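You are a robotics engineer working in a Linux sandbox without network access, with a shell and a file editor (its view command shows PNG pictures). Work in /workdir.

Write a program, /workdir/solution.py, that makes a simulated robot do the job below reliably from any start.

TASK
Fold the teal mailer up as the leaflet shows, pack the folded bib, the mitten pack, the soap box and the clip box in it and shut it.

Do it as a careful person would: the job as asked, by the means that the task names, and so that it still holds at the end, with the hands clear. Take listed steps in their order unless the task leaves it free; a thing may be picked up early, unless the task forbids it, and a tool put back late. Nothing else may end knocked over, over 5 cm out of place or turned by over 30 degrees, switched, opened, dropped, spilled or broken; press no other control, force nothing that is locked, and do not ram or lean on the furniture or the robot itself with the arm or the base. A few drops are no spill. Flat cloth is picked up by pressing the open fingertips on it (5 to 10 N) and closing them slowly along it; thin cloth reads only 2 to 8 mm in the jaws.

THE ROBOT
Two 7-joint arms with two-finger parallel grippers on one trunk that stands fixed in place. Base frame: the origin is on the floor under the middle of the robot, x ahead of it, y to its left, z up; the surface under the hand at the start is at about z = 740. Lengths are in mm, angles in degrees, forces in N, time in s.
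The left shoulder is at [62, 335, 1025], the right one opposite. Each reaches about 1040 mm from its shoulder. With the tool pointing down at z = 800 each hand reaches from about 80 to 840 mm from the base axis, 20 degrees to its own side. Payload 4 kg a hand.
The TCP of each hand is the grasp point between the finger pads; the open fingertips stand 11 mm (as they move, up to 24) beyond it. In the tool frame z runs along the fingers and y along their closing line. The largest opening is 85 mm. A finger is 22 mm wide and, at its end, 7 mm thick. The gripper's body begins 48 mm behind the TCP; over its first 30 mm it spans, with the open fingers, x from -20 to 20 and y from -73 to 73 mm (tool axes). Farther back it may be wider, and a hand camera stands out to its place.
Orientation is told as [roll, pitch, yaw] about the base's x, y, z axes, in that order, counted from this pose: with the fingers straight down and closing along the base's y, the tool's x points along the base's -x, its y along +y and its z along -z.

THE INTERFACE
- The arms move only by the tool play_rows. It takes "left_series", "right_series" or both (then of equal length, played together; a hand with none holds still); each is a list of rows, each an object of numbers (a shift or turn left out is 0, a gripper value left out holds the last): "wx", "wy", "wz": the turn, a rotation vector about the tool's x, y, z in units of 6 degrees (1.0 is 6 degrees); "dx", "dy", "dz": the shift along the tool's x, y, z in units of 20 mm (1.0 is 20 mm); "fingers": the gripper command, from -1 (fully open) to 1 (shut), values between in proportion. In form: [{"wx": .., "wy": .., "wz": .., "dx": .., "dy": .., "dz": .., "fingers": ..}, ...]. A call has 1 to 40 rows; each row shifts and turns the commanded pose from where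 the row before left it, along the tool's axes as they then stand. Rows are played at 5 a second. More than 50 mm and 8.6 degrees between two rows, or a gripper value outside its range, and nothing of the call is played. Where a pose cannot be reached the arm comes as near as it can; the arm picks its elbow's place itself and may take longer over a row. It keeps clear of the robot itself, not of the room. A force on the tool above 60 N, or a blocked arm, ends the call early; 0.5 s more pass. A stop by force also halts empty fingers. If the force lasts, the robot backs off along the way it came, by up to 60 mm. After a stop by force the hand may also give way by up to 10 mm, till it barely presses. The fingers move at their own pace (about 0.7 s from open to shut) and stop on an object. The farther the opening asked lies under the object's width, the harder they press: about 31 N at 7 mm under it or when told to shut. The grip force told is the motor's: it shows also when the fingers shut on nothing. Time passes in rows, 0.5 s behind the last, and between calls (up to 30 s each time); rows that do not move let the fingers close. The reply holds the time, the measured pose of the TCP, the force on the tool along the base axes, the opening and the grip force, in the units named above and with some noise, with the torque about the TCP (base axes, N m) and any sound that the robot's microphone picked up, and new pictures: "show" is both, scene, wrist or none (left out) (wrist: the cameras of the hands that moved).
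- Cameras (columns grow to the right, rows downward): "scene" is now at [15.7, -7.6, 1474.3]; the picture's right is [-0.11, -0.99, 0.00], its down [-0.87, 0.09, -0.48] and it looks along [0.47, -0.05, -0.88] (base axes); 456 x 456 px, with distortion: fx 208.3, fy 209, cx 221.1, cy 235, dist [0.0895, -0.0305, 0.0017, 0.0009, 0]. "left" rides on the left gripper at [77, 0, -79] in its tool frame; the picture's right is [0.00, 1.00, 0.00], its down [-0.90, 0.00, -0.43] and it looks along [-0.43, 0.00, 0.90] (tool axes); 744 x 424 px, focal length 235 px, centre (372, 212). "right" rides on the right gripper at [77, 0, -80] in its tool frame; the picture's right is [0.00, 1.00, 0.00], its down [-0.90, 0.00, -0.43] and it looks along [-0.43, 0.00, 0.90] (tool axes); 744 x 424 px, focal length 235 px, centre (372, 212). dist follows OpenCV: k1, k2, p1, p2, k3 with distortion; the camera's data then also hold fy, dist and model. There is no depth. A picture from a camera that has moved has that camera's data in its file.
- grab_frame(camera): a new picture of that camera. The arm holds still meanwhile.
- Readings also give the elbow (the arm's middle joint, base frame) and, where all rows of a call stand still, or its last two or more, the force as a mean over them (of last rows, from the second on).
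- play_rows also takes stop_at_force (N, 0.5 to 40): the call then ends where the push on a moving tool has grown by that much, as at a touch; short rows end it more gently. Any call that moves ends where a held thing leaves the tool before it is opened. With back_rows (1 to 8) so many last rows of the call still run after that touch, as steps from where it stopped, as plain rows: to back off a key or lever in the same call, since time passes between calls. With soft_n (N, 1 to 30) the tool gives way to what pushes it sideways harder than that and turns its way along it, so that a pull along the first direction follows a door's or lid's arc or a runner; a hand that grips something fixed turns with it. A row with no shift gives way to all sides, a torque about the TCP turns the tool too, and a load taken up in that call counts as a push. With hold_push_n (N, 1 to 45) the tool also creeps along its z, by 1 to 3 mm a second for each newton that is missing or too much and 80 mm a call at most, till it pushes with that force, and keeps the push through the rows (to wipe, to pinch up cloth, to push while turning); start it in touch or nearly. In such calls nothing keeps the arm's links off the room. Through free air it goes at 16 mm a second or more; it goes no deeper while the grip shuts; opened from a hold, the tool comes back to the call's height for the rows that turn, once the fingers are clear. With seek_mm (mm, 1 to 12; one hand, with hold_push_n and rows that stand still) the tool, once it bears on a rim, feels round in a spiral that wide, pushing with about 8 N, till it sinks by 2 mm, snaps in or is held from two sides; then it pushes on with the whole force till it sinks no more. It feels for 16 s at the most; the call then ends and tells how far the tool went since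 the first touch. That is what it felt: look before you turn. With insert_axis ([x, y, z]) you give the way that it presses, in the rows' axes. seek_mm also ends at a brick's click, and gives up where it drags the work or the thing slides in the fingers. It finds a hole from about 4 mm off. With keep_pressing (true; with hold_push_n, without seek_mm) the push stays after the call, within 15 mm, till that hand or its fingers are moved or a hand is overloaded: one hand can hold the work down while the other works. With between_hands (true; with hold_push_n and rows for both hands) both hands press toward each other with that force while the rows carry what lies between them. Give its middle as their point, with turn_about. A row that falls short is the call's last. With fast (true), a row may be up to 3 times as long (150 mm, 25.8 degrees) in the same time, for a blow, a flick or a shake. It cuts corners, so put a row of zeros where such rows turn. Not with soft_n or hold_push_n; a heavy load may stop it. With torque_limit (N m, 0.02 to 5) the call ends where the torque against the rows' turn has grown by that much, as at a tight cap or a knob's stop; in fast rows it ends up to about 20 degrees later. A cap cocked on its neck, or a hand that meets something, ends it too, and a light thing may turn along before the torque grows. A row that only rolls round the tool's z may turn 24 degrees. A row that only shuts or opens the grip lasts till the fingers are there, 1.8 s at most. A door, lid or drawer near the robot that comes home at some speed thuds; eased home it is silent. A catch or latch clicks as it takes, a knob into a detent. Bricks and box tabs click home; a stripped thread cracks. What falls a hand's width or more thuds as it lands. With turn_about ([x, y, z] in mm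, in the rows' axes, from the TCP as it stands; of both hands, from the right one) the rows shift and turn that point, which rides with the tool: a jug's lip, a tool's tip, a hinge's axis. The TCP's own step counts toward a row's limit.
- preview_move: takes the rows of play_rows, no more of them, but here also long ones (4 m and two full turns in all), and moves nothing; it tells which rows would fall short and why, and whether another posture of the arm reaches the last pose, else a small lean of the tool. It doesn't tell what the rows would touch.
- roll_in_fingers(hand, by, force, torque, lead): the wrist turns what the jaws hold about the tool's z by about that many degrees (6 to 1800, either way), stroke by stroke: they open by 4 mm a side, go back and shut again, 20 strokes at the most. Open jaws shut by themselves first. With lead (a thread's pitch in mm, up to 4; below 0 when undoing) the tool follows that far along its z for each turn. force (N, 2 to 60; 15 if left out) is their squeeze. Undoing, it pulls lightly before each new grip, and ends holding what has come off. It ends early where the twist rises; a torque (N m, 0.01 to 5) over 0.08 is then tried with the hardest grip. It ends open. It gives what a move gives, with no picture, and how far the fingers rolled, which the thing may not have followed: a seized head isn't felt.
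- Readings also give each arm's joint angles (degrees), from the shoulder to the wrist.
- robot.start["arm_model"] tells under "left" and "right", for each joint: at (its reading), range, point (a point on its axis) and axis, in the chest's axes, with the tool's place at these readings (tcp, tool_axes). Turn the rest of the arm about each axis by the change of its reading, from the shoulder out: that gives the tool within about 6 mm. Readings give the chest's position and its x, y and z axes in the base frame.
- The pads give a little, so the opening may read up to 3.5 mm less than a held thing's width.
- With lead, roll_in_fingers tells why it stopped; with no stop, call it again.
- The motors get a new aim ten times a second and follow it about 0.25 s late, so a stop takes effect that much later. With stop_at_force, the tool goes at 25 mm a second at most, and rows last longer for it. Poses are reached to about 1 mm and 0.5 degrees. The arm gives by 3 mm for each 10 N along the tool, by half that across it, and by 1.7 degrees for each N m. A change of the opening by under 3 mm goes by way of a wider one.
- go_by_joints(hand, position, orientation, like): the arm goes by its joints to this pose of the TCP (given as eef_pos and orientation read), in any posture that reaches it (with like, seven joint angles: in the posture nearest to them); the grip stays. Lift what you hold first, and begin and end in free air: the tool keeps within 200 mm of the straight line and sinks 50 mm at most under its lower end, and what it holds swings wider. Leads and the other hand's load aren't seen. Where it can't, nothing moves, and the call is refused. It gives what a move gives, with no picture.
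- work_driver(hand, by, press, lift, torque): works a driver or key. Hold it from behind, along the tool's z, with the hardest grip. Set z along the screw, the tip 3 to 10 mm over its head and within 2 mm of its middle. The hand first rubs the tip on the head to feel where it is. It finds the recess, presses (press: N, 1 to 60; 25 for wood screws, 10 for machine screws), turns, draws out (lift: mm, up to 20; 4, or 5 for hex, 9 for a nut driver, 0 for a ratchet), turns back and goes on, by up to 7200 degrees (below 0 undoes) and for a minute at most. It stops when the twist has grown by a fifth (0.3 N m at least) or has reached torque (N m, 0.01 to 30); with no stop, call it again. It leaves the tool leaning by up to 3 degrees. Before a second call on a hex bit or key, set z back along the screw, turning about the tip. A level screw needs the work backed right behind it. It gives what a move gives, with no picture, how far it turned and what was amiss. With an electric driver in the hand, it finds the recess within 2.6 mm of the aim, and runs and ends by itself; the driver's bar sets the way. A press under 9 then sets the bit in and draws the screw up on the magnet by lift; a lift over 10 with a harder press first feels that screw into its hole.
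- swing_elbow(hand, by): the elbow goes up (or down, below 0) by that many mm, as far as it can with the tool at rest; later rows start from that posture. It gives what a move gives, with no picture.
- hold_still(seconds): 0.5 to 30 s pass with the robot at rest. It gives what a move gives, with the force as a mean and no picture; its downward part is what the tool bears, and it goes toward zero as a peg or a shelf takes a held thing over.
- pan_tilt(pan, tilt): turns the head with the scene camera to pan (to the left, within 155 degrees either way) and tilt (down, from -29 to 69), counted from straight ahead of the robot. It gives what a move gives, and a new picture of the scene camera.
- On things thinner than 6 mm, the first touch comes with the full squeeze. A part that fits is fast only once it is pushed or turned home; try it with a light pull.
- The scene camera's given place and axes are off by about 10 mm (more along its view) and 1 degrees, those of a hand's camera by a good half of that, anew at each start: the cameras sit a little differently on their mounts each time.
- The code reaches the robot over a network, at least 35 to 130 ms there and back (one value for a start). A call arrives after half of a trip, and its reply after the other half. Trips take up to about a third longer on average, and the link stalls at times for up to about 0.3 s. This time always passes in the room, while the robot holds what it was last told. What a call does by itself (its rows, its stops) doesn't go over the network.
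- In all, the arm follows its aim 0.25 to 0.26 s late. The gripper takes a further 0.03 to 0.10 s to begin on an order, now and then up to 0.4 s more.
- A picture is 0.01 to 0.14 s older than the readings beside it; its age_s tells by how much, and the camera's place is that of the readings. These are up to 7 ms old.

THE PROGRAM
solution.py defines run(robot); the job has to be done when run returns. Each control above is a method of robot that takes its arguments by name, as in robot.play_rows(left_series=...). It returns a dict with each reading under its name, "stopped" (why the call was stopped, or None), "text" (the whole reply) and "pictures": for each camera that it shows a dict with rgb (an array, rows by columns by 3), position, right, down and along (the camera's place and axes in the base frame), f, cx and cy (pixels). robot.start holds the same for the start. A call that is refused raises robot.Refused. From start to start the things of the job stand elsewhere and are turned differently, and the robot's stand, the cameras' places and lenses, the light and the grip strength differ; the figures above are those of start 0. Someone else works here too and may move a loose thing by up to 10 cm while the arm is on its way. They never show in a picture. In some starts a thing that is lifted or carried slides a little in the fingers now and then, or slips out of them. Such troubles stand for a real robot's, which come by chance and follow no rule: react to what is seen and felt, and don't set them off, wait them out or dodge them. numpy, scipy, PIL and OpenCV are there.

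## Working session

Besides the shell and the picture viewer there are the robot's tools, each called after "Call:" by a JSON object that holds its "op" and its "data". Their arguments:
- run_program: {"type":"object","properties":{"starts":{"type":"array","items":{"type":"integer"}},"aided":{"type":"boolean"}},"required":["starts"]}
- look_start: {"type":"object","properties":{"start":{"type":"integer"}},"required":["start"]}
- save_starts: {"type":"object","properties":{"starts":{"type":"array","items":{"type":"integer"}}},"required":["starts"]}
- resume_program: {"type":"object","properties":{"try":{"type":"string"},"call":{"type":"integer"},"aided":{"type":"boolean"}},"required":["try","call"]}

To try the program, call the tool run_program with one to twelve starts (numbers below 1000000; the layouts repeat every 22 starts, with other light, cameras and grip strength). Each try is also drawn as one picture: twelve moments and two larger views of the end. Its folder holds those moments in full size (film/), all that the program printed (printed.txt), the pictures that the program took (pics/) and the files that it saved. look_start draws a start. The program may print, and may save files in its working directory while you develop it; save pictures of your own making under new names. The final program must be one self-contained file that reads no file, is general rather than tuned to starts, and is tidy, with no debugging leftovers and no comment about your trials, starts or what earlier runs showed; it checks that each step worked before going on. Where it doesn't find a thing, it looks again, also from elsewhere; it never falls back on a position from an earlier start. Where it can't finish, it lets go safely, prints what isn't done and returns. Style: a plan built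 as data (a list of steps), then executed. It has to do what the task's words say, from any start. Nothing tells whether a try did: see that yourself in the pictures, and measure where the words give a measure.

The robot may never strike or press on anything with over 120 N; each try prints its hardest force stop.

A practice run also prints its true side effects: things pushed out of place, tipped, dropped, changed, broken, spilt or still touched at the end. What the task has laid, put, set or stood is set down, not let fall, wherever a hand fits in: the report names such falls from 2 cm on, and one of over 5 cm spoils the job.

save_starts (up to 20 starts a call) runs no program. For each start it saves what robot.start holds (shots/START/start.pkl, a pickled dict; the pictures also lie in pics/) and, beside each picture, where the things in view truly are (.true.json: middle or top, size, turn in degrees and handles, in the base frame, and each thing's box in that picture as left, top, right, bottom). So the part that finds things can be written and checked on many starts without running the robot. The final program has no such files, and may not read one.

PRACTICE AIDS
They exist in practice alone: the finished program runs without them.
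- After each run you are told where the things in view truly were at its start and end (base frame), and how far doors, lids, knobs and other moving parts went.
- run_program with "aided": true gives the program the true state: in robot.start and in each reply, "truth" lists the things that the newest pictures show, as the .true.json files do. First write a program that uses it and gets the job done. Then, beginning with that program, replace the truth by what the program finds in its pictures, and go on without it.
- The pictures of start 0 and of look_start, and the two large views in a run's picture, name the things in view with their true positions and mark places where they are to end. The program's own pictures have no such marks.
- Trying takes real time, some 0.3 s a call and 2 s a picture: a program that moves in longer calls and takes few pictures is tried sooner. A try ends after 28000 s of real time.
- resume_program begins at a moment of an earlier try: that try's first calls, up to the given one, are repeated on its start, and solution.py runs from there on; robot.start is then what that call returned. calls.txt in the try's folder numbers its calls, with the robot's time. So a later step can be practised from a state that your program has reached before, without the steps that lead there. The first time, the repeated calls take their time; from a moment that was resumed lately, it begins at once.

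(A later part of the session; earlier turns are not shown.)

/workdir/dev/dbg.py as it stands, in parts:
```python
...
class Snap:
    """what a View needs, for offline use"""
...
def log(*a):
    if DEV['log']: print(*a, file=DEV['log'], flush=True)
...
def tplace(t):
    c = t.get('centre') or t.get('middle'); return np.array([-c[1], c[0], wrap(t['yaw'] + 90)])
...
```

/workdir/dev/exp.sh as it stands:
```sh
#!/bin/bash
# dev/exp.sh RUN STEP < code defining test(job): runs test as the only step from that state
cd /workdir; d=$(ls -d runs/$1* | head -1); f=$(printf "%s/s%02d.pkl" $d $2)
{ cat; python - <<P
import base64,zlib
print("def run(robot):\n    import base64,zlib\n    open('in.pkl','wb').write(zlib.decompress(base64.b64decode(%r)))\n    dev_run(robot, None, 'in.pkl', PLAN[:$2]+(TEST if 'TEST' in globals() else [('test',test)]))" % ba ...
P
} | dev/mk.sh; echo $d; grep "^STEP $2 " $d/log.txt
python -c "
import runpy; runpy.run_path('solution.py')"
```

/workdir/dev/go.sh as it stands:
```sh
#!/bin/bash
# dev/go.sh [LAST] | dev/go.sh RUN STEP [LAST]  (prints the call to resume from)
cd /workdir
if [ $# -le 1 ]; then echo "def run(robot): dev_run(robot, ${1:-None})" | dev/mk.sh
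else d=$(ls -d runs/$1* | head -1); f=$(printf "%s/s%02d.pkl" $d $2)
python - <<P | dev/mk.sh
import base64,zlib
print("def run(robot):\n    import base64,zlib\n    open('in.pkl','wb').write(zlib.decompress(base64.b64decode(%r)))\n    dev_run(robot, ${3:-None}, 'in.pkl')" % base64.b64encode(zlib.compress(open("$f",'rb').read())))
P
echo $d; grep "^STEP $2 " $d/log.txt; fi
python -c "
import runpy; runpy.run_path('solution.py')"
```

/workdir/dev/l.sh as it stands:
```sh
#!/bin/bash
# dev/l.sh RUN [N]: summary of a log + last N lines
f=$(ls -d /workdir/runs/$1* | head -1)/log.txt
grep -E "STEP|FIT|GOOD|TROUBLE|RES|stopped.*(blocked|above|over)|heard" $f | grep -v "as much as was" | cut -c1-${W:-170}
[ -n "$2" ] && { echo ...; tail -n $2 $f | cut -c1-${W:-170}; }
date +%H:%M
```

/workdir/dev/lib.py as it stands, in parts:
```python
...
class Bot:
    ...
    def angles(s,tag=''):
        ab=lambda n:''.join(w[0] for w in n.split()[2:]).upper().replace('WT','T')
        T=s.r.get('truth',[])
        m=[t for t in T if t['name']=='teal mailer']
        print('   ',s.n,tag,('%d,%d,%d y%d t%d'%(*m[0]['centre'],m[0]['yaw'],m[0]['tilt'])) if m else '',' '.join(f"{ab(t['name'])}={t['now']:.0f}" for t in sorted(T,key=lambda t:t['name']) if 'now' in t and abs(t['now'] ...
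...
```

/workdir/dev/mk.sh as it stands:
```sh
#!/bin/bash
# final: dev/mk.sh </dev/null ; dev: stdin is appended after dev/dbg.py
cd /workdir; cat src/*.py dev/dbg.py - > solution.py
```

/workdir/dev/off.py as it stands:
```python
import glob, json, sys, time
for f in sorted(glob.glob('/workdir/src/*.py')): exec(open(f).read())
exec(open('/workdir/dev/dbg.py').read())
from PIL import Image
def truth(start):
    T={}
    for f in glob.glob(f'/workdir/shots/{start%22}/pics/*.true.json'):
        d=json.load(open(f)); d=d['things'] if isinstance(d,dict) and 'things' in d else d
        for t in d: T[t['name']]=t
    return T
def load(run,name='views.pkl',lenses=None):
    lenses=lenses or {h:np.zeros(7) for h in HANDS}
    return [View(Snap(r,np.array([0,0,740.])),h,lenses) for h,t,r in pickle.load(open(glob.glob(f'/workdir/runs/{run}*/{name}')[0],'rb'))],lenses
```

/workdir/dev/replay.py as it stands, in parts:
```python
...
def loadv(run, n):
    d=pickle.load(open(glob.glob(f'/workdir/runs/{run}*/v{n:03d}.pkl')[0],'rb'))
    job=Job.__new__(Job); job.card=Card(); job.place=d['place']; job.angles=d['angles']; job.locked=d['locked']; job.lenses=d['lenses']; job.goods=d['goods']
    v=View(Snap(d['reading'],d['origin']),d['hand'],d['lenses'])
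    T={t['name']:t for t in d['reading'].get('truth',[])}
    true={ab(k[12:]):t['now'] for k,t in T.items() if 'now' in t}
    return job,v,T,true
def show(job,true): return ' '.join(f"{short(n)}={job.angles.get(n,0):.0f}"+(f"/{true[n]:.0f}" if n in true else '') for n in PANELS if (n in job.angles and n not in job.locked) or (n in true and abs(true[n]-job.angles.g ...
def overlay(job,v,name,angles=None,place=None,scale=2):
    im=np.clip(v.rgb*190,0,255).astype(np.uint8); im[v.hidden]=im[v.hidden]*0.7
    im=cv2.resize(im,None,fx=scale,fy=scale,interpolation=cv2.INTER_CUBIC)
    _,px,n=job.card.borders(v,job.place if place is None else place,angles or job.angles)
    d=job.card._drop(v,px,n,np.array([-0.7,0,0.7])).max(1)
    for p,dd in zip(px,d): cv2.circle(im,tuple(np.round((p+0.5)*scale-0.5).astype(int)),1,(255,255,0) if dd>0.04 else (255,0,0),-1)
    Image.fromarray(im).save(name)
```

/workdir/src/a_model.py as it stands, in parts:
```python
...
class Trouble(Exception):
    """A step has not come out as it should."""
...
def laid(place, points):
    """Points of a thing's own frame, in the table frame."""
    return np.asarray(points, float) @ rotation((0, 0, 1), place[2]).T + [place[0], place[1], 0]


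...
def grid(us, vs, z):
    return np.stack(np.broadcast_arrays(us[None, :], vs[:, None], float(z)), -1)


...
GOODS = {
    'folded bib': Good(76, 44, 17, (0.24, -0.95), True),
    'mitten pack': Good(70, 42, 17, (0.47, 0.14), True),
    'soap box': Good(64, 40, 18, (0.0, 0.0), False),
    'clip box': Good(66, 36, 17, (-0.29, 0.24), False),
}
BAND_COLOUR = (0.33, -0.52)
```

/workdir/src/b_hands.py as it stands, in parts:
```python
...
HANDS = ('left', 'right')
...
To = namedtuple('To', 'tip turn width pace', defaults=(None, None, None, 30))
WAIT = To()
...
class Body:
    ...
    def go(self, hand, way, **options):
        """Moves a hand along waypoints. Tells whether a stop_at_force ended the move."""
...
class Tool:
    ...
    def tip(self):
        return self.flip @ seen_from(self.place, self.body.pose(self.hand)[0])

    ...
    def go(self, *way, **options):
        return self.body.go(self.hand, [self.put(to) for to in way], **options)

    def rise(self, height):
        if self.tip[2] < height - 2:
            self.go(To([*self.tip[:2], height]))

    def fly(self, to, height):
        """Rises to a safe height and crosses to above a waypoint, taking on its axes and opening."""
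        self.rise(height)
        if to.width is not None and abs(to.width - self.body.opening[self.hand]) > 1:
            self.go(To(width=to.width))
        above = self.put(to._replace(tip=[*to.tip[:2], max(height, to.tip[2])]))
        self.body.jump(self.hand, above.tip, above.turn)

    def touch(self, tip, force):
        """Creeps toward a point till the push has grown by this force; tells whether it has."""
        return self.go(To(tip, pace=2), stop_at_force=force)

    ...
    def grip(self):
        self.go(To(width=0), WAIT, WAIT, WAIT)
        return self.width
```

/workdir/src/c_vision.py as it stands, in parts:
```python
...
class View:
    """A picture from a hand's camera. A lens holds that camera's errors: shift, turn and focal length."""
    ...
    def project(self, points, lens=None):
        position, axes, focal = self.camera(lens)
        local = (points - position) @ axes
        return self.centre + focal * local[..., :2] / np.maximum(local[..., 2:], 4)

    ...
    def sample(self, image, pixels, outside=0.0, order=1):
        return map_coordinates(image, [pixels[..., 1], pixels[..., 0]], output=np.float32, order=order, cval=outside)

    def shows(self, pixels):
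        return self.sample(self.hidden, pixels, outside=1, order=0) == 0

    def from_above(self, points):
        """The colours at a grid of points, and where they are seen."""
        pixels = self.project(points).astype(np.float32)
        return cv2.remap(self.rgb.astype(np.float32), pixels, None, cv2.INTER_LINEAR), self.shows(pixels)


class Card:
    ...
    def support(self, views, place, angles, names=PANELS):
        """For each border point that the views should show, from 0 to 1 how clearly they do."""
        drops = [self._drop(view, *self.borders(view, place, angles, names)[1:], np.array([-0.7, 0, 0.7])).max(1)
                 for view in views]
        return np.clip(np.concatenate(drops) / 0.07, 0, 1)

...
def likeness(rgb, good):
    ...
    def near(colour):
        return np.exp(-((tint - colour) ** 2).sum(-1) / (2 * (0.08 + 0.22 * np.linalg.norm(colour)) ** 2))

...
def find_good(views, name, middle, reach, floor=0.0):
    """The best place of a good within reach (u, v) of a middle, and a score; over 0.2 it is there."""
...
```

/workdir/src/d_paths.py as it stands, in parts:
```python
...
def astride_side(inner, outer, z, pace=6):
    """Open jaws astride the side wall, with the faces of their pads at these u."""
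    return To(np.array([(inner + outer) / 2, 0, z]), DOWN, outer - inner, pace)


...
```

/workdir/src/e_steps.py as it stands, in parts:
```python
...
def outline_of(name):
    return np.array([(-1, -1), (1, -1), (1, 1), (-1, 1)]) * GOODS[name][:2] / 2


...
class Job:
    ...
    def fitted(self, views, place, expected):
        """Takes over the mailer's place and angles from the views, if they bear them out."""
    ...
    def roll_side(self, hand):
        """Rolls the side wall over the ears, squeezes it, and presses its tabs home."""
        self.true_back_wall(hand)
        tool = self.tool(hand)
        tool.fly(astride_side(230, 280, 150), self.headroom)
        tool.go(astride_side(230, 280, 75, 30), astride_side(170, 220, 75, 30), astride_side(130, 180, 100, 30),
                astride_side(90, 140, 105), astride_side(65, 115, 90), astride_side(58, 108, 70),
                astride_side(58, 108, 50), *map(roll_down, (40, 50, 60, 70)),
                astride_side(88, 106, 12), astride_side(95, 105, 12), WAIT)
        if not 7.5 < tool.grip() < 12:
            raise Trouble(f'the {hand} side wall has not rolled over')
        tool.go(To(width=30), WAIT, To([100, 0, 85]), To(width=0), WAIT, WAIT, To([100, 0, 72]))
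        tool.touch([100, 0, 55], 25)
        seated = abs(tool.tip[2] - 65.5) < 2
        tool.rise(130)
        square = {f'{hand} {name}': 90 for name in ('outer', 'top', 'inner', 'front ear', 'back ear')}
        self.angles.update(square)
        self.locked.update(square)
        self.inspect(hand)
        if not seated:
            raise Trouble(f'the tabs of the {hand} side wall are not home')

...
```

View /workdir/runs/050_start7/film.png

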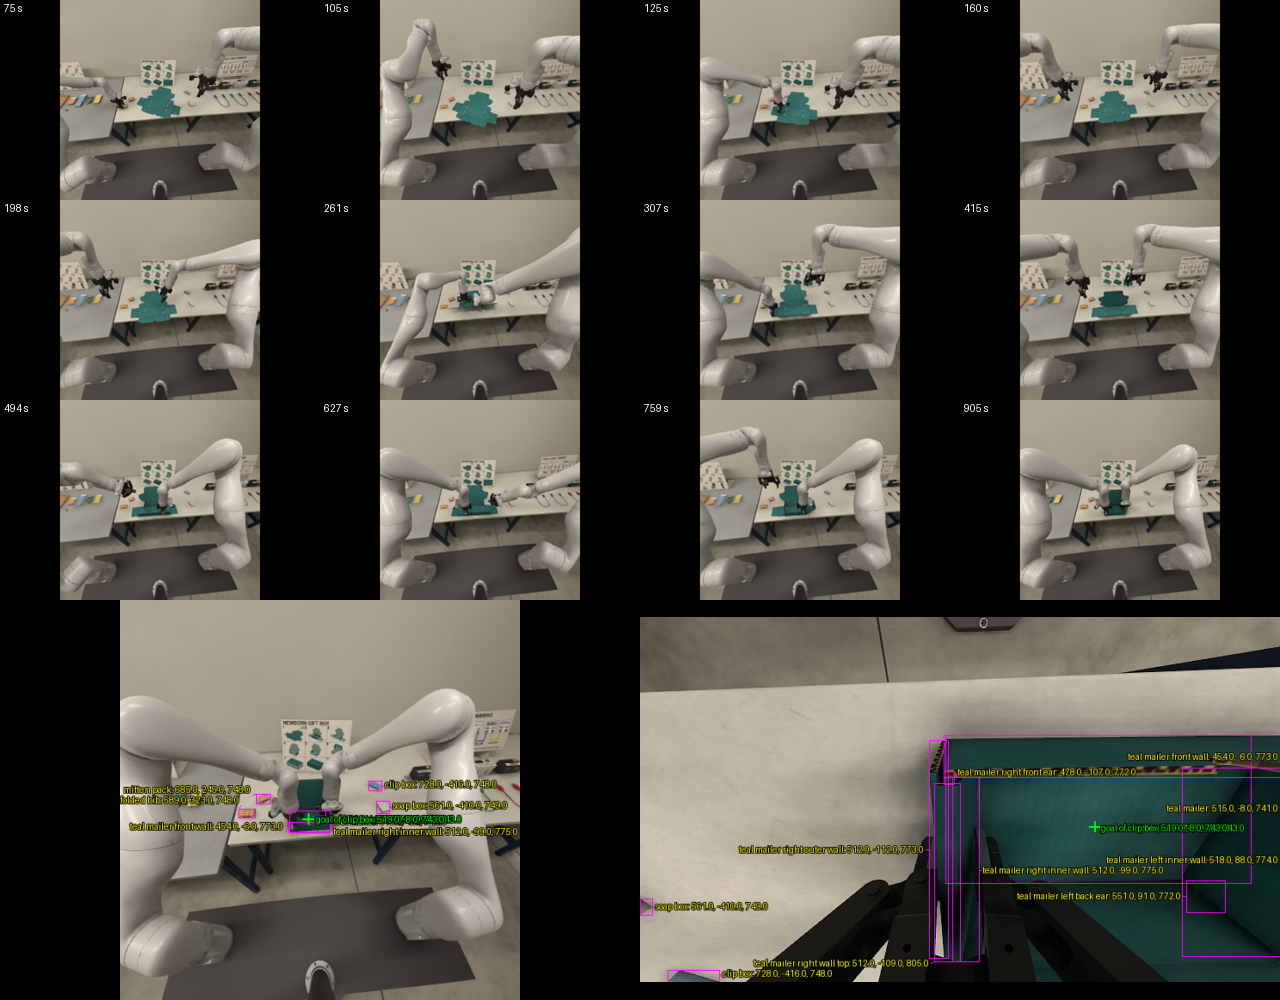

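```bash
cd /workdir; dev/exp.sh 050 17 <<'E'
def test(job):
    tool = job.tool('right')
    tool.fly(astride_side(230, 280, 150), job.headroom)
    tool.go(astride_side(230, 280, 75, 30), astride_side(170, 220, 75, 30), astride_side(130, 180, 100, 30),
            astride_side(90, 140, 105), astride_side(65, 115, 90), astride_side(58, 108, 70),
            astride_side(58, 108, 50), *map(roll_down, (40, 50, 60, 70)), WAIT, WAIT)
    tool.go(astride_side(79, 107, 9, 3), WAIT, WAIT, WAIT)
    tool.go(astride_side(83, 106, 10, 3), WAIT, WAIT)
    tool.go(astride_side(95, 105, 13, 3), WAIT, WAIT)
    tool.grip()
    for z in (16, 19, 22):
        tool.go(To([100, 0, z], pace=1), WAIT, WAIT)
E
```

```text
runs/050_start7
STEP 17 roll the right side wall in call 230 real 570s
```

Call:
{"op": "resume_program", "data": {"try": "runs/050_start7", "call": 230, "aided": true}}

```text
start 7: the program ran to its end; ended at 910 s after 11 calls; force stops 0; side effects: gift mailer front is still touched; gift mailer right side is still touched; gift mailer right inner is still touched; picture: runs/051_start7/film.png
truly, at the start (base frame, mm): teal mailer middle [571.0, -49.0, 741.0], turned -113.0 degrees; folded bib middle [800.0, 93.0, 748.0], turned -18.0 degrees; teal mailer inside top [575.0, -51.0, 743.0], turned -113.0 degrees; mitten pack middle [685.0, 249.0, 748.0], turned -63.0 degrees; soap box middle [561.0, -410.0, 749.0], turned 12.0 degrees; clip box middle [728.0, -416.0, 748.0], turned 45.0 degrees; teal mailer right inner wall middle [492.0, -238.0, 741.0], turned to 0.0 degrees (shut 90.0, open 0.0); teal mailer right wall top middle [506.0, -206.0, 741.0], turned to 0.0 degrees (shut 90.0, open 0.0); teal mailer right outer wall middle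 [519.0, -174.0, 741.0], turned to -0.0 degrees (shut 90.0, open 0.0); teal mailer left front ear middle [536.0, 103.0, 741.0], turned to -0.0 degrees (shut 90.0, open 0.0); teal mailer right front ear middle [439.0, -131.0, 741.0], turned to -0.0 degrees (shut 90.0, open 0.0); teal mailer front wall middle [486.0, -14.0, 741.0], turned to 0.0 degrees (shut 90.0, open 0.0); teal mailer right back ear middle [606.0, -201.0, 741.0], turned to 0.0 degrees (shut 90.0, open 0.0); teal mailer left outer wall middle [623.0, 75.0, 741.0], turned to -0.0 degrees (shut 90.0, open 0.0); teal mailer left wall top middle [637.0, 108.0, 741.0], turned to 0.0 degrees (shut 90.0, open 0.0); teal mailer left inner wall middle [650.0, 139.0, 741.0], turned to 0.0 degrees (shut 90.0, open 0.0)
truly, at the end (base frame, mm): teal mailer middle [515.0, -10.0, 746.0], turned -92.0 degrees; folded bib middle [589.0, 323.0, 748.0], turned -89.0 degrees; teal mailer inside top [519.0, -10.0, 747.0], turned -92.0 degrees; mitten pack middle [685.0, 249.0, 748.0], turned -63.0 degrees; soap box middle [561.0, -410.0, 749.0], turned 12.0 degrees; clip box middle [728.0, -416.0, 748.0], turned 45.0 degrees; teal mailer right inner wall middle [511.0, -106.0, 782.0], turned to 101.0 degrees (shut 90.0, open 0.0); teal mailer right outer wall middle [511.0, -113.0, 780.0], turned to 89.7 degrees (shut 90.0, open 0.0); teal mailer right wall top middle [511.0, -108.0, 812.0], turned to 79.3 degrees (shut 90.0, open 0.0); teal mailer right back ear middle [544.0, -111.0, 778.0], turned to 89.5 degrees (shut 90.0, open 0.0); teal mailer right front ear middle [477.0, -108.0, 779.0], turned to 89.5 degrees (shut 90.0, open 0.0); teal mailer left front ear middle [485.0, 92.0, 773.0], turned to 89.5 degrees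 (shut 90.0, open 0.0); teal mailer left wall top middle [518.0, 92.0, 806.0], turned to 88.0 degrees (shut 90.0, open 0.0); teal mailer left inner wall middle [518.0, 87.0, 775.0], turned to 91.4 degrees (shut 90.0, open 0.0); teal mailer left outer wall middle [518.0, 94.0, 774.0], turned to 89.6 degrees (shut 90.0, open 0.0); teal mailer front wall middle [454.0, -7.0, 777.0], turned to 89.5 degrees (shut 90.0, open 0.0)
truly, parts that move: teal mailer right inner wall turns from 90 (shut) to 0 (open) degrees: 0 at the start, 0 to 108.2 on the way, 101 at the end; teal mailer right wall top turns from 90 (shut) to 0 (open) degrees: 0 at the start, 0 to 99.3 on the way, 79.3 at the end; teal mailer right outer wall turns from 90 (shut) to 0 (open) degrees: -0 at the start, -0 to 90.4 on the way, 89.7 at the end; teal mailer left front ear turns from 90 (shut) to 0 (open) degrees: -0 at the start, -0 to 155.6 on the way, 89.5 at the end; teal mailer right front ear turns from 90 (shut) to 0 (open) degrees: -0 at the start, -0 to 150.2 on the way, 89.5 at the end; teal mailer front wall turns from 90 (shut) to 0 (open) degrees: 0 at the start, 0 to 90.9 on the way, 89.5 at the end; teal mailer right back ear turns from 90 (shut) to 0 (open) degrees: 0 at the start, -25.9 to 151.5 on the way, 89.5 at the end; teal mailer left outer wall turns from 90 (shut) to 0 (open) degrees: -0 at the start, -0 to 90.4 on the way, 89.6 at the end
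done 45s
```

```bash
cd /workdir; dev/l.sh 051 12
```

```text
STEP 17 test call 230 real 0s
...
STEP 17 test call 230 real 0s
231 888s play r tip[168.3  38.3 290.3] F[ 0.  -0.5 -0.1] w50.0 j7 146 oF[-0.4  0.4  2.6] 
232 890s go_b r tip[254.4   0.4 288.9] F[-0.1  0.2  0.1] w50.0 j7 155 oF[-1.  -0.7  2.3] 
233 898s play r tip[88.4 -1.3 20.4] F[-1.9  1.5  1.1] w36.4 j7 127 oF[-1.5 -0.3  1.7] 
234 900s play r tip[92.3 -0.6 16.7] F[-1.4 -1.5  2.1] w28.6 j7 128 oF[-1.7  0.2  2.3] 
235 902s play r tip[91.7  0.2 12.1] F[-3.3  0.2  5.6] w28.9 j7 127 oF[-3.4 -0.2  2.4] 
236 903s play r tip[92.2  0.  12.3] F[-5.  -0.1  4.9] w26.4 j7 127 oF[-3.4  0.4  1.1] 
237 904s play r tip[99.6 -1.1 13.8] F[-3.  -0.1  3.7] w11.1 j7 127 oF[-3.7 -0.4  1. ] 
238 906s play r tip[99.4  0.  12.6] F[-2.  -0.3 -1.3] w8.9 j7 128 oF[-1.2 -0.3  1.1] 
239 907s play r tip[100.   -0.3  14.6] F[ 1.   0.1 -4.1] w8.9 j7 127 oF[ 1.5 -1.1  3.2] 
240 909s play r tip[100.8  -0.6  16.9] F[ 0.9  0.6 -5.8] w8.9 j7 127 oF[ 0.9 -2.2  3.1] 
241 910s play r tip[101.5   0.1  19.4] F[ 1.4  0.8 -7.5] w9.8 j7 127 oF[ 0.1 -0.1  5.9] 
22:52
```

```bash
cd /workdir
python - <<'E'
p='src/e_steps.py'; s=open(p).read()
a=s.index("                astride_side(58, 108, 50), *map"); b=s.index("        square = {f'{hand} {name}'")
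s=s[:a]+'''                astride_side(58, 108, 50), *map(roll_down, (40, 50, 60, 70)), WAIT, WAIT)
        for lift in (14, 17, 20):
            tool.go(astride_side(79, 107, 9, 3), WAIT, WAIT, WAIT, astride_side(83, 106, 10, 3), WAIT,
                    astride_side(95, 105, lift, 3), WAIT, WAIT)
            if 7.5 < tool.grip() < 12:
                break
            tool.go(To(width=28), WAIT, WAIT)
        else:
            raise Trouble(f'the {hand} side wall has not rolled over')
        tool.go(To(width=30), WAIT, WAIT, To([100, 0, 85]), To(width=0), WAIT, WAIT, To([100, 0, 72]))
        tool.touch([100, 0, 55], 25)
        seated = abs(tool.tip[2] - 65.5) < 2
        tool.rise(130)
'''+s[b:]
open(p,'w').write(s)
E
dev/go.sh 050 17 23
```

```text
runs/050_start7
STEP 17 roll the right side wall in call 230 real 570s
```

Call:
{"op": "resume_program", "data": {"try": "runs/050_start7", "call": 230, "aided": true}}

```text
start 7: the program ran to its end; ended at 1001 s after 48 calls; force stops 0; side effects: none; picture: runs/052_start7/film.png
truly, at the start (base frame, mm): teal mailer middle [571.0, -49.0, 741.0], turned -113.0 degrees; folded bib middle [800.0, 93.0, 748.0], turned -18.0 degrees; teal mailer inside top [575.0, -51.0, 743.0], turned -113.0 degrees; mitten pack middle [685.0, 249.0, 748.0], turned -63.0 degrees; soap box middle [561.0, -410.0, 749.0], turned 12.0 degrees; clip box middle [728.0, -416.0, 748.0], turned 45.0 degrees; teal mailer right inner wall middle [492.0, -238.0, 741.0], turned to 0.0 degrees (shut 90.0, open 0.0); teal mailer right wall top middle [506.0, -206.0, 741.0], turned to 0.0 degrees (shut 90.0, open 0.0); teal mailer right outer wall middle [519.0, -174.0, 741.0], turned to -0.0 degrees (shut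 90.0, open 0.0); teal mailer left front ear middle [536.0, 103.0, 741.0], turned to -0.0 degrees (shut 90.0, open 0.0); teal mailer right front ear middle [439.0, -131.0, 741.0], turned to -0.0 degrees (shut 90.0, open 0.0); teal mailer front wall middle [486.0, -14.0, 741.0], turned to 0.0 degrees (shut 90.0, open 0.0); teal mailer right back ear middle [606.0, -201.0, 741.0], turned to 0.0 degrees (shut 90.0, open 0.0); teal mailer left outer wall middle [623.0, 75.0, 741.0], turned to -0.0 degrees (shut 90.0, open 0.0); teal mailer left wall top middle [637.0, 108.0, 741.0], turned to 0.0 degrees (shut 90.0, open 0.0); teal mailer left inner wall middle [650.0, 139.0, 741.0], turned to 0.0 degrees (shut 90.0, open 0.0)
truly, at the end (base frame, mm): teal mailer middle [515.0, -8.0, 741.0], turned -92.0 degrees; folded bib middle [525.0, 19.0, 751.0], turned 179.0 degrees; teal mailer inside top [519.0, -8.0, 743.0], turned -92.0 degrees; mitten pack middle [685.0, 249.0, 748.0], turned -63.0 degrees; soap box middle [561.0, -410.0, 749.0], turned 12.0 degrees; clip box middle [728.0, -416.0, 748.0], turned 45.0 degrees; teal mailer right lid wing middle [570.0, -125.0, 864.0], turned to 0.2 degrees (shut 90.0, open 0.0); teal mailer left lid wing middle [577.0, 106.0, 864.0], turned to -0.0 degrees (shut 90.0, open 0.0); teal mailer tuck flap middle [572.0, -10.0, 950.0], turned to 0.7 degrees (shut 90.0, open 0.0); teal mailer lid middle [574.0, -10.0, 863.0], turned to 0.4 degrees (shut 90.0, open 0.0); teal mailer right wall top middle [511.0, -108.0, 805.0], turned to 88.3 degrees (shut 90.0, open 0.0); teal mailer left wall top middle [518.0, 92.0, 805.0], turned to 88.0 degrees (shut 90.0, open 0.0); teal mailer right outer wall middle [511.0, -111.0, 773.0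], turned to 89.6 degrees (shut 90.0, open 0.0); teal mailer right inner wall middle [512.0, -104.0, 774.0], turned to 91.0 degrees (shut 90.0, open 0.0); teal mailer left outer wall middle [518.0, 96.0, 773.0], turned to 89.6 degrees (shut 90.0, open 0.0); teal mailer left inner wall middle [518.0, 89.0, 774.0], turned to 91.4 degrees (shut 90.0, open 0.0)
truly, parts that move: teal mailer right inner wall turns from 90 (shut) to 0 (open) degrees: 0 at the start, 0 to 109.4 on the way, 91 at the end; teal mailer right wall top turns from 90 (shut) to 0 (open) degrees: 0 at the start, 0 to 99.2 on the way, 88.3 at the end; teal mailer right outer wall turns from 90 (shut) to 0 (open) degrees: -0 at the start, -0 to 90.4 on the way, 89.6 at the end; teal mailer left front ear turns from 90 (shut) to 0 (open) degrees: -0 at the start, -0 to 89.5 on the way, 89.5 at the end; teal mailer right front ear turns from 90 (shut) to 0 (open) degrees: -0 at the start, -0 to 90 on the way, 89.5 at the end; teal mailer front wall turns from 90 (shut) to 0 (open) degrees: 0 at the start, 0 to 89.5 on the way, 89.4 at the end; teal mailer right back ear turns from 90 (shut) to 0 (open) degrees: 0 at the start, 0 to 90 on the way, 89.5 at the end; teal mailer left outer wall turns from 90 (shut) to 0 (open) degrees: -0 at the start, -0 to 89.6 on the way, 89.6 at the end
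19 pack the folded bib TROUBLE the folded bib is out of reach
```

```bash
cd /workdir; dev/l.sh 052 12
```

```text
STEP 17 roll the right side wall in call 230 real 0s
238 911s play r tip[99.2  0.2 65.3] F[ 0.8 -5.1 21.6] w0.0 j7 130 oF[-2.4  1.1  1.8] heard: click, click
   243 FIT True sup 0.96/269 [  8.6 517.8  -2.1] err[ 0.6  2.8 -0.1] t0 Fr=88/89 Ba=92/90 (2.2s)
STEP 18 let go of the front wall call 242 real 51s
   249 FIT True sup 0.97/332 [  7.5 517.5  -1.9] err[-0.5  2.5  0.1] t0 Fr=88 Ba=92 (2.0s)
STEP 19 pack the folded bib call 248 real 71s
   253 GOOD folded bib [-317.5  589.6    1. ] 0.22 err[5.5 0.6 0. ]
   260 FIT True sup 0.92/201 [  8.5 515.9  -1.5] err[0.5 0.9 0.5] t0 Fr=89/89 Ba=98/90 (1.4s)
   269 FIT True sup 0.96/241 [  8.3 518.3  -2. ] err[0.3 3.3 0. ] t0 Fr=88/89 Ba=92/90 (1.8s)
   269 GOOD folded bib [-18.8 524.7  89. ] 0.15 err[ 0.2 -0.3 -0. ]
   278 GOOD folded bib [-18.1 525.   88.2] 0.18 err[ 0.9  0.  -0.8]
TROUBLE the folded bib is out of reach
...
266 981s play l tip[ 26.2  -8.6 288.9] F[-0.1 -0.1 -0.2] w52.9 j7 116 oF[ 0.4  0.3 -0.8] 
267 982s play l tip[ 26.3  -8.5 287.9] F[-0.2 -0.2  0.1] w85.4 j7 116 oF[-0.1 -0.  -0.5] 
268 984s go_b l tip[  0.3   7.2 286.5] F[ 0.6 -0.4 -0.1] w85.4 j7 132 oF[ 0.  -0.8  0.7] 
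   269 FIT True sup 0.96/241 [  8.3 518.3  -2. ] err[0.3 3.3 0. ] t0 Fr=88/89 Ba=92/90 (1.8s)
   269 GOOD folded bib [-18.8 524.7  89. ] 0.15 err[ 0.2 -0.3 -0. ]
270 987s play l tip[  0.3   4.9 289. ] F[ 0.5  0.5 -0.1] w85.4 j7 132 oF[-0.2 -0.   0.4] 
271 989s go_b l tip[237.1 -49.1 310.2] F[ 0.3 -0.9 -0.9] w85.4 j7 154 oF[ 0.2 -0.6 -0.4] 
272 994s go_b r tip[222.6 -32.6 310.4] F[-1.4  0.3  0. ] w85.4 j7 153 oF[0.  0.2 0.9] 
275 998s go_b l tip[243.7 150.5 289.7] F[-0.1  0.1  0.1] w85.4 j7 157 oF[-1.3  0.4 -0.1] 
276 1001s go_b r tip[215.7 166.5 289.6] F[0.1 0.2 0.1] w84.7 j7 156 oF[0.5 0.1 0.1] 
   278 GOOD folded bib [-18.1 525.   88.2] 0.18 err[ 0.9  0.  -0.8]
TROUBLE the folded bib is out of reach
22:56
```

```bash
cd /workdir; cat > /tmp/t.py <<'E'
exec(open('/workdir/dev/replay.py').read())
for run,n in (('052',243),('052',249),('052',260),('052',269)):
    job,v,T,true=loadv(run,n); job.angles.update(back=89.7,front=89.5,lid=0); job.locked|={'back','front'}; t=time.time()
    ok=job.fitted([v],job.place,{}); print(n,ok,job.card.support([v],job.place,job.angles).mean().round(2),job.place-tplace(T['teal mailer']),show(job,true),round(time.time()-t,1))
    overlay(job,v,f'/tmp/o{n}.png',scale=1.4)
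a=[np.array(Image.open(f'/tmp/o{n}.png')) for n in (249,269)]
Image.fromarray(np.vstack(a)).save('/tmp/o.png')
E
python /tmp/t.py; sed -n '/STEP 19/,$p' runs/052*/log.txt | cut -c1-120 | head -22
```

```text
243 True 0.93 [ 0.2  0.8 -0.1] Li=2/0 1.7
249 True 0.96 [-0.5  0.6  0.1] Li=2/0 1.4
260 True 0.96 [0.4 0.6 0.5] Li=-20/0 1.2
269 True 0.94 [0.2 1.  0. ] Li=2/0 1.6
STEP 19 pack the folded bib call 248 real 71s
250 947s go_b r tip[310.1   0.3 290.2] F[-0.3 -0.3  0.4] w85.3 j7 70 oF[-0.3  0.2 -0.8] 
251 952s go_b l tip[270.5 -30.1 288.7] F[-0.4  0.3 -0.5] w84.8 j7 58 oF[ 1.  -0.4 -0.2] 
252 955s play l tip[315.4  62.9  83.7] F[-0.7 -0.4  0.2] w84.8 j7 55 oF[-0.7  0.8 -0.3] 
   253 GOOD folded bib [-317.5  589.6    1. ] 0.22 err[5.5 0.6 0. ]
254 957s play l tip[320.   60.8  37.1] F[ 0.   0.5 -0.1] w60.0 j7 52 oF[ 0.4  0.5 -0.6] 
255 959s play l tip[327.4  62.4   6.9] F[-0.8  0.3  0.1] w60.0 j7 51 oF[0.3 1.  0.4] 
256 960s play l tip[327.1  62.6   8.3] F[-0.5  0.2  0. ] w43.8 j7 51 oF[-0.7 -0.   0.4] 
257 962s play l tip[318.9  63.1  54.7] F[-0.1 -0.2  0.1] w43.8 j7 53 oF[ 1.  -0.3  0.1] 
258 964s play l tip[269.7 -28.7  57.6] F[-0.3 -0.5  0.4] w43.8 j7 41 oF[-1.   0.6  0. ] 
259 967s play l tip[269.9 -28.6 102.3] F[-0.5 -0.4  0.6] w43.8 j7 122 oF[-0.8 -0.5  0. ] 
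   260 FIT True sup 0.92/201 [  8.5 515.9  -1.5] err[0.5 0.9 0.5] t0 Fr=89/89 Ba=98/90 (1.4s)
261 972s play l tip[26.1  3.9 92.5] F[-0.8  0.9  0.5] w43.8 j7 104 oF[-0.   0.9 -0.8] 
262 973s play l tip[26.5  2.9 36.1] F[ 0.4 -0.   0.2] w43.8 j7 99 oF[ 0.5 -0.2  0. ] 
263 975s play l tip[27.7  3.2 10.9] F[ 0.4 -0.2 -0.4] w43.8 j7 97 oF[-0.   0.1  0.8] 
264 978s play l tip[29.4  5.1 36.8] F[ 0.2 -1.4  0.2] w52.9 j7 99 oF[-0.5  0.1 -0.4] 
265 979s play l tip[ 27.1  -9.  111.5] F[-0.  -0.7 -0.9] w52.9 j7 103 oF[-0.2 -0.7  0.9] 
266 981s play l tip[ 26.2  -8.6 288.9] F[-0.1 -0.1 -0.2] w52.9 j7 116 oF[ 0.4  0.3 -0.8] 
267 982s play l tip[ 26.3  -8.5 287.9] F[-0.2 -0.2  0.1] w85.4 j7 116 oF[-0.1 -0.  -0.5] 
268 984s go_b l tip[  0.3   7.2 286.5] F[ 0.6 -0.4 -0.1] w85.4 j7 132 oF[ 0.  -0.8  0.7] 
   269 FIT True sup 0.96/241 [  8.3 518.3  -2. ] err[0.3 3.3 0. ] t0 Fr=88/89 Ba=92/90 (1.8s)
   269 GOOD folded bib [-18.8 524.7  89. ] 0.15 err[ 0.2 -0.3 -0. ]
```

View /tmp/o.png

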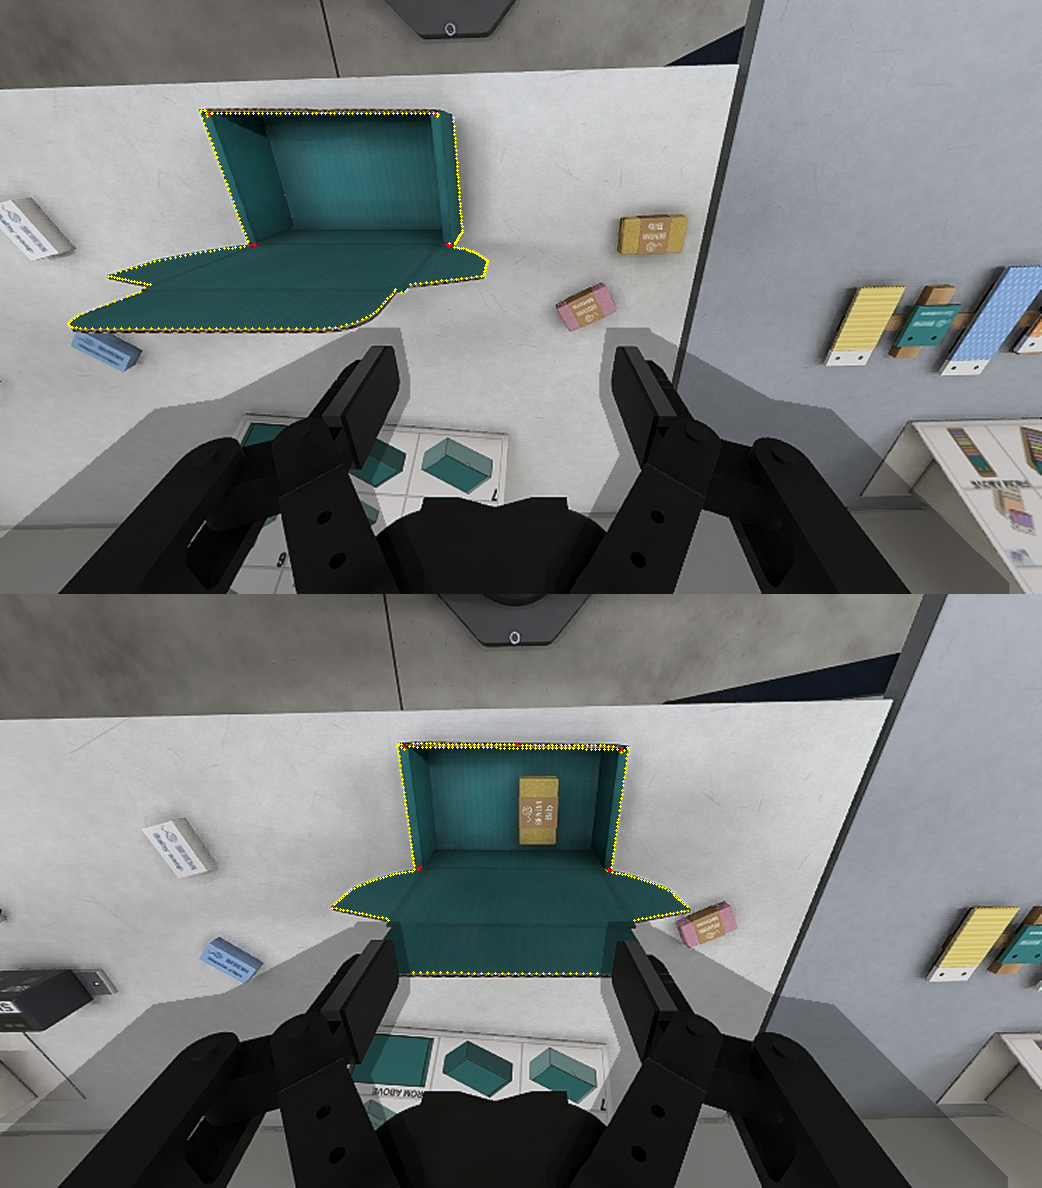

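```bash
cd /workdir; ls runs/043*/ | head -20; ls -d runs/043* | wc -l; cat > /tmp/t.py <<'E'
exec(open('/workdir/dev/replay.py').read())
np.set_printoptions(precision=2)
def tints(v,name,place,z):
    g=GOODS[name]; out=[]
    for us in ([-0.85,-0.75,-0.65,0.65,0.75,0.85],[-0.35,0.35]):
        pts=laid(place,np.array([(u*g.length/2,w*g.width/2,z) for u in us for w in np.linspace(-.7,.7,7)]))
        px=v.project(pts)
        if not v.shows(px).all(): return None
        c=np.median(np.stack([v.sample(v.rgb[...,k],px) for k in range(3)],-1),0); l=np.log(c+0.02); out+= [l[0]-l[1],l[2]-l[1],l.max()]
    return np.array(out)
R={n:[] for n in GOODS}
for d in sorted(glob.glob('/workdir/runs/043_*')):
    s=int(d.split('start')[1]); T=truth(s); lenses={h:np.zeros(7) for h in HANDS}
    views=[View(Snap(r,np.array([0,0,740.])),h,lenses) for h,t,r in pickle.load(open(d+'/views.pkl','rb'))]
    for n in GOODS:
        p,sc=find_good(views,n,tplace(T[n]),np.array([20,20]))
        if p is None: continue
        a=[t for t in (tints(v,n,p,17) for v in views) if t is not None]
        R[n].append(np.r_[np.median(a,0),sc,s])
for n in R: print(n); print(np.array(R[n]))
for k in (253,269):
    job,v,T,_=loadv('052',k); t=T['folded bib']; print(tints(v,'folded bib',tplace(t),17+2.7*(k==269)))
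E
python /tmp/t.py
```

```text
runs/043_start0/:
calls.txt
film
film.png
pics
printed.txt
solution.py

runs/043_start1/:
calls.txt
film
film.png
pics
printed.txt
solution.py

runs/043_start10/:
calls.txt
film
film.png
11Traceback (most recent call last):
  File "/tmp/t.py", line 14, in <module>
    views=[View(Snap(r,np.array([0,0,740.])),h,lenses) for h,t,r in pickle.load(open(d+'/views.pkl','rb'))]
                                                                                ~~~~^^^^^^^^^^^^^^^^^^^^^
FileNotFoundError: [Errno 2] No such file or directory: '/workdir/runs/043_start0/views.pkl'
```

```bash
cd /workdir; rm -rf runs/043_*/film runs/043_*/pics; cat > /tmp/t.py <<'E'
exec(open('/workdir/dev/replay.py').read())
np.set_printoptions(precision=2)
def tints(v,name,place,z):
    g=GOODS[name]; out=[]
    for us in ([-0.85,-0.75,-0.65,0.65,0.75,0.85],[-0.35,0.35]):
        pts=laid(place,np.array([(u*g.length/2,w*g.width/2,z) for u in us for w in np.linspace(-.7,.7,7)]))
        px=v.project(pts)
        if not v.shows(px).all(): return None
        c=np.median(np.stack([v.sample(v.rgb[...,k],px) for k in range(3)],-1),0); l=np.log(c+0.02); out+= [l[0]-l[1],l[2]-l[1],l.max()]
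    return np.array(out)
R={n:[] for n in GOODS}
for s in range(22):
    T=truth(s); lenses={h:np.zeros(7) for h in HANDS}; r=pickle.load(open(f'/workdir/shots/{s}/start.pkl','rb'))
    views=[View(Snap(r,np.array([0,0,740.])),h,lenses) for h in HANDS]
    for n in GOODS:
      for v in views:
        if n not in T or tints(v,n,tplace(T[n]),17) is None: continue
        p,sc=find_good([v],n,tplace(T[n]),np.array([20,20]))
        if p is None: continue
        t=tints(v,n,p,17)
        if t is not None and sc>0.03: R[n].append(np.r_[t,sc,s])
for n in R:
    a=np.array(R[n]); print(n,len(a)); print(np.percentile(a,[0,15,50,85,100],axis=0)[:,:7])
for k in (253,269):
    job,v,T,_=loadv('052',k); t=T['folded bib']; print(tints(v,'folded bib',tplace(t),17+2.7*(k==269)))
E
python /tmp/t.py
```

```text
folded bib 27
[[ 0.12 -0.6  -0.28  0.12 -0.49 -0.26  0.05]
 [ 0.13 -0.58 -0.17  0.14 -0.47 -0.22  0.08]
 [ 0.13 -0.55 -0.09  0.21 -0.38 -0.13  0.13]
 [ 0.14 -0.51 -0.01  0.23 -0.34 -0.03  0.19]
 [ 0.18 -0.45  0.09  0.23 -0.3   0.08  0.22]]
mitten pack 26
[[ 0.27  0.05 -0.2   0.18 -0.32 -0.29  0.1 ]
 [ 0.28  0.08 -0.16  0.2  -0.29 -0.21  0.12]
 [ 0.29  0.09 -0.05  0.22 -0.23 -0.1   0.16]
 [ 0.3   0.11 -0.02  0.25 -0.07 -0.05  0.24]
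 [ 0.3   0.11  0.02  0.27 -0.04 -0.02  0.28]]
soap box 20
[[-0.02 -0.01 -0.28 -0.03 -0.02 -0.31  0.18]
 [-0.01 -0.   -0.02 -0.02 -0.   -0.02  0.38]
 [ 0.    0.    0.05 -0.    0.01  0.04  0.58]
 [ 0.01  0.01  0.11  0.    0.03  0.1   0.67]
 [ 0.01  0.01  0.13  0.01  0.04  0.12  0.72]]
clip box 33
[[-0.24  0.18 -0.29 -0.24  0.18 -0.17  0.08]
 [-0.21  0.2  -0.05 -0.22  0.2  -0.09  0.25]
 [-0.2   0.2   0.02 -0.21  0.21 -0.03  0.33]
 [-0.19  0.21  0.08 -0.2   0.22  0.04  0.42]
 [-0.18  0.22  0.13 -0.18  0.23  0.11  0.51]]
[ 0.19 -0.59 -0.13  0.26 -0.3  -0.21]
[ 0.13 -0.57 -0.21  0.22 -0.33 -0.25]
```

```bash
cd /workdir; python - <<'E'
p='src/a_model.py'; s=open(p).read()
s=s.replace("(0.24, -0.95)","(0.14, -0.57)").replace("(0.47, 0.14)","(0.3, 0.09)").replace("(-0.29, 0.24)","(-0.21, 0.21)").replace("(0.33, -0.52)","(0.22, -0.35)")
open(p,'w').write(s)
p='src/c_vision.py'; s=open(p).read()
s=s.replace("(0.08 + 0.22 * np","(0.06 + 0.15 * np")
open(p,'w').write(s)
E
cat > dev/goods_eval.py <<'E'
exec(open('/workdir/dev/replay.py').read())
np.set_printoptions(precision=2)
R={n:[] for n in GOODS}; F={n:[] for n in GOODS}
for s in range(22):
    T=truth(s); lenses={h:np.zeros(7) for h in HANDS}; r=pickle.load(open(f'/workdir/shots/{s}/start.pkl','rb'))
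    views=[View(Snap(r,np.array([0,0,740.])),h,lenses) for h in HANDS]
    for n in GOODS:
      for v in views:
        if n not in T: continue
        tp=tplace(T[n]); px=v.project(laid(tp,np.c_[outline_of(n)*1.35,np.full(4,17)]))
        if v.shows(px).all():
            p,sc=find_good([v],n,tp,np.array([25,25])); R[n].append((sc,s))
        keep=v.hidden.copy(); m=v.hidden.astype(np.uint8); cv2.fillConvexPoly(m,np.clip(v.project(laid(tp,np.c_[outline_of(n)*2,np.full(4,17)])),-3000,3000).astype(np.int32),1); v.hidden=m>0
        p,sc=find_good([v],n,(0,600),np.array([620,340])); v.hidden=keep
        if p is not None: F[n].append((round(sc,2),s,tuple(np.round(p[:2]).astype(int).tolist())))
for n in R:
    print(n,len(R[n]),np.percentile([a for a,_ in R[n]],[0,10,25,50,100]),[(round(float(a),2),b) for a,b in sorted(R[n])[:3]]); print('  false',[(float(a),b,c) for a,b,c in sorted(F[n])[-4:]])
for k in (253,269):
    job,v,T,_=loadv('052',k); t=T['folded bib']; print(find_good([v],'folded bib',tplace(t),np.array([30,30]),2.7*(k==269)))
E
time python dev/goods_eval.py
```

```text
folded bib 30 [0.   0.31 0.4  0.48 0.71] [(0.0, 7), (0.26, 8), (0.3, 17)]
  false [(0.09, 21, (-605, 618)), (0.16, 18, (-618, 619)), (0.19, 17, (-609, 700)), (0.26, 7, (-583, 707))]
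mitten pack 29 [0.24 0.31 0.36 0.44 0.65] [(0.24, 13), (0.28, 3), (0.3, 6)]
  false [(0.0, 20, (-54, 938)), (0.0, 20, (615, 505)), (0.0, 21, (-96, 811)), (0.0, 21, (614, 632))]
soap box 27 [0.   0.   0.08 0.45 0.72] [(0.0, 0), (0.0, 1), (0.0, 2)]
  false [(0.29, 8, (-409, 359)), (0.29, 9, (-276, 442)), (0.3, 5, (-227, 889)), (0.33, 13, (-133, 822))]
clip box 29 [0.39 0.42 0.49 0.54 0.75] [(0.39, 7), (0.4, 15), (0.41, 13)]
  false [(0.01, 5, (516, 530)), (0.01, 6, (562, 454)), (0.01, 11, (-169, 390)), (0.01, 19, (538, 574))]
(array([-321.2 ,  589.92,    0.01]), np.float64(0.5003976225852966))
(array([-18.86, 524.15,  88.55]), np.float64(0.5018421411514282))
real	3m11.773s
user	3m6.658s
sys	0m1.695s
```

```bash
cd /workdir; cat > /tmp/t.py <<'E'
exec(open('/workdir/dev/replay.py').read())
np.set_printoptions(precision=2)
tiles=[]; n='soap box'
for s in range(22):
    T=truth(s); lenses={h:np.zeros(7) for h in HANDS}; r=pickle.load(open(f'/workdir/shots/{s}/start.pkl','rb'))
    views=[View(Snap(r,np.array([0,0,740.])),h,lenses) for h in HANDS]
    for v in views:
        if n not in T: continue
        tp=tplace(T[n]); px=v.project(laid(tp,np.c_[outline_of(n)*1.35,np.full(4,17)]))
        if v.shows(px).all():
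            p,sc=find_good([v],n,tp,np.array([25,25]))
            rgb,_=v.from_above(grid(tp[0]+np.arange(-70,70,.8),tp[1]+np.arange(-70,70,.8),18)); im=np.ascontiguousarray(np.clip(rgb*180,0,255).astype(np.uint8)[::-1])
            cv2.putText(im,f'{s}{v.hand[0]} {sc:.2f} d{np.linalg.norm(v.position[:2]-tp[:2]):.0f}',(2,12),0,.45,(255,0,0)); tiles.append(im)
tiles+=[tiles[0]*0]*(-len(tiles)%7)
Image.fromarray(np.vstack([np.hstack(tiles[i:i+7]) for i in range(0,len(tiles),7)])).save('/tmp/o.png')
E
python /tmp/t.py
```

```text
(no output)
```

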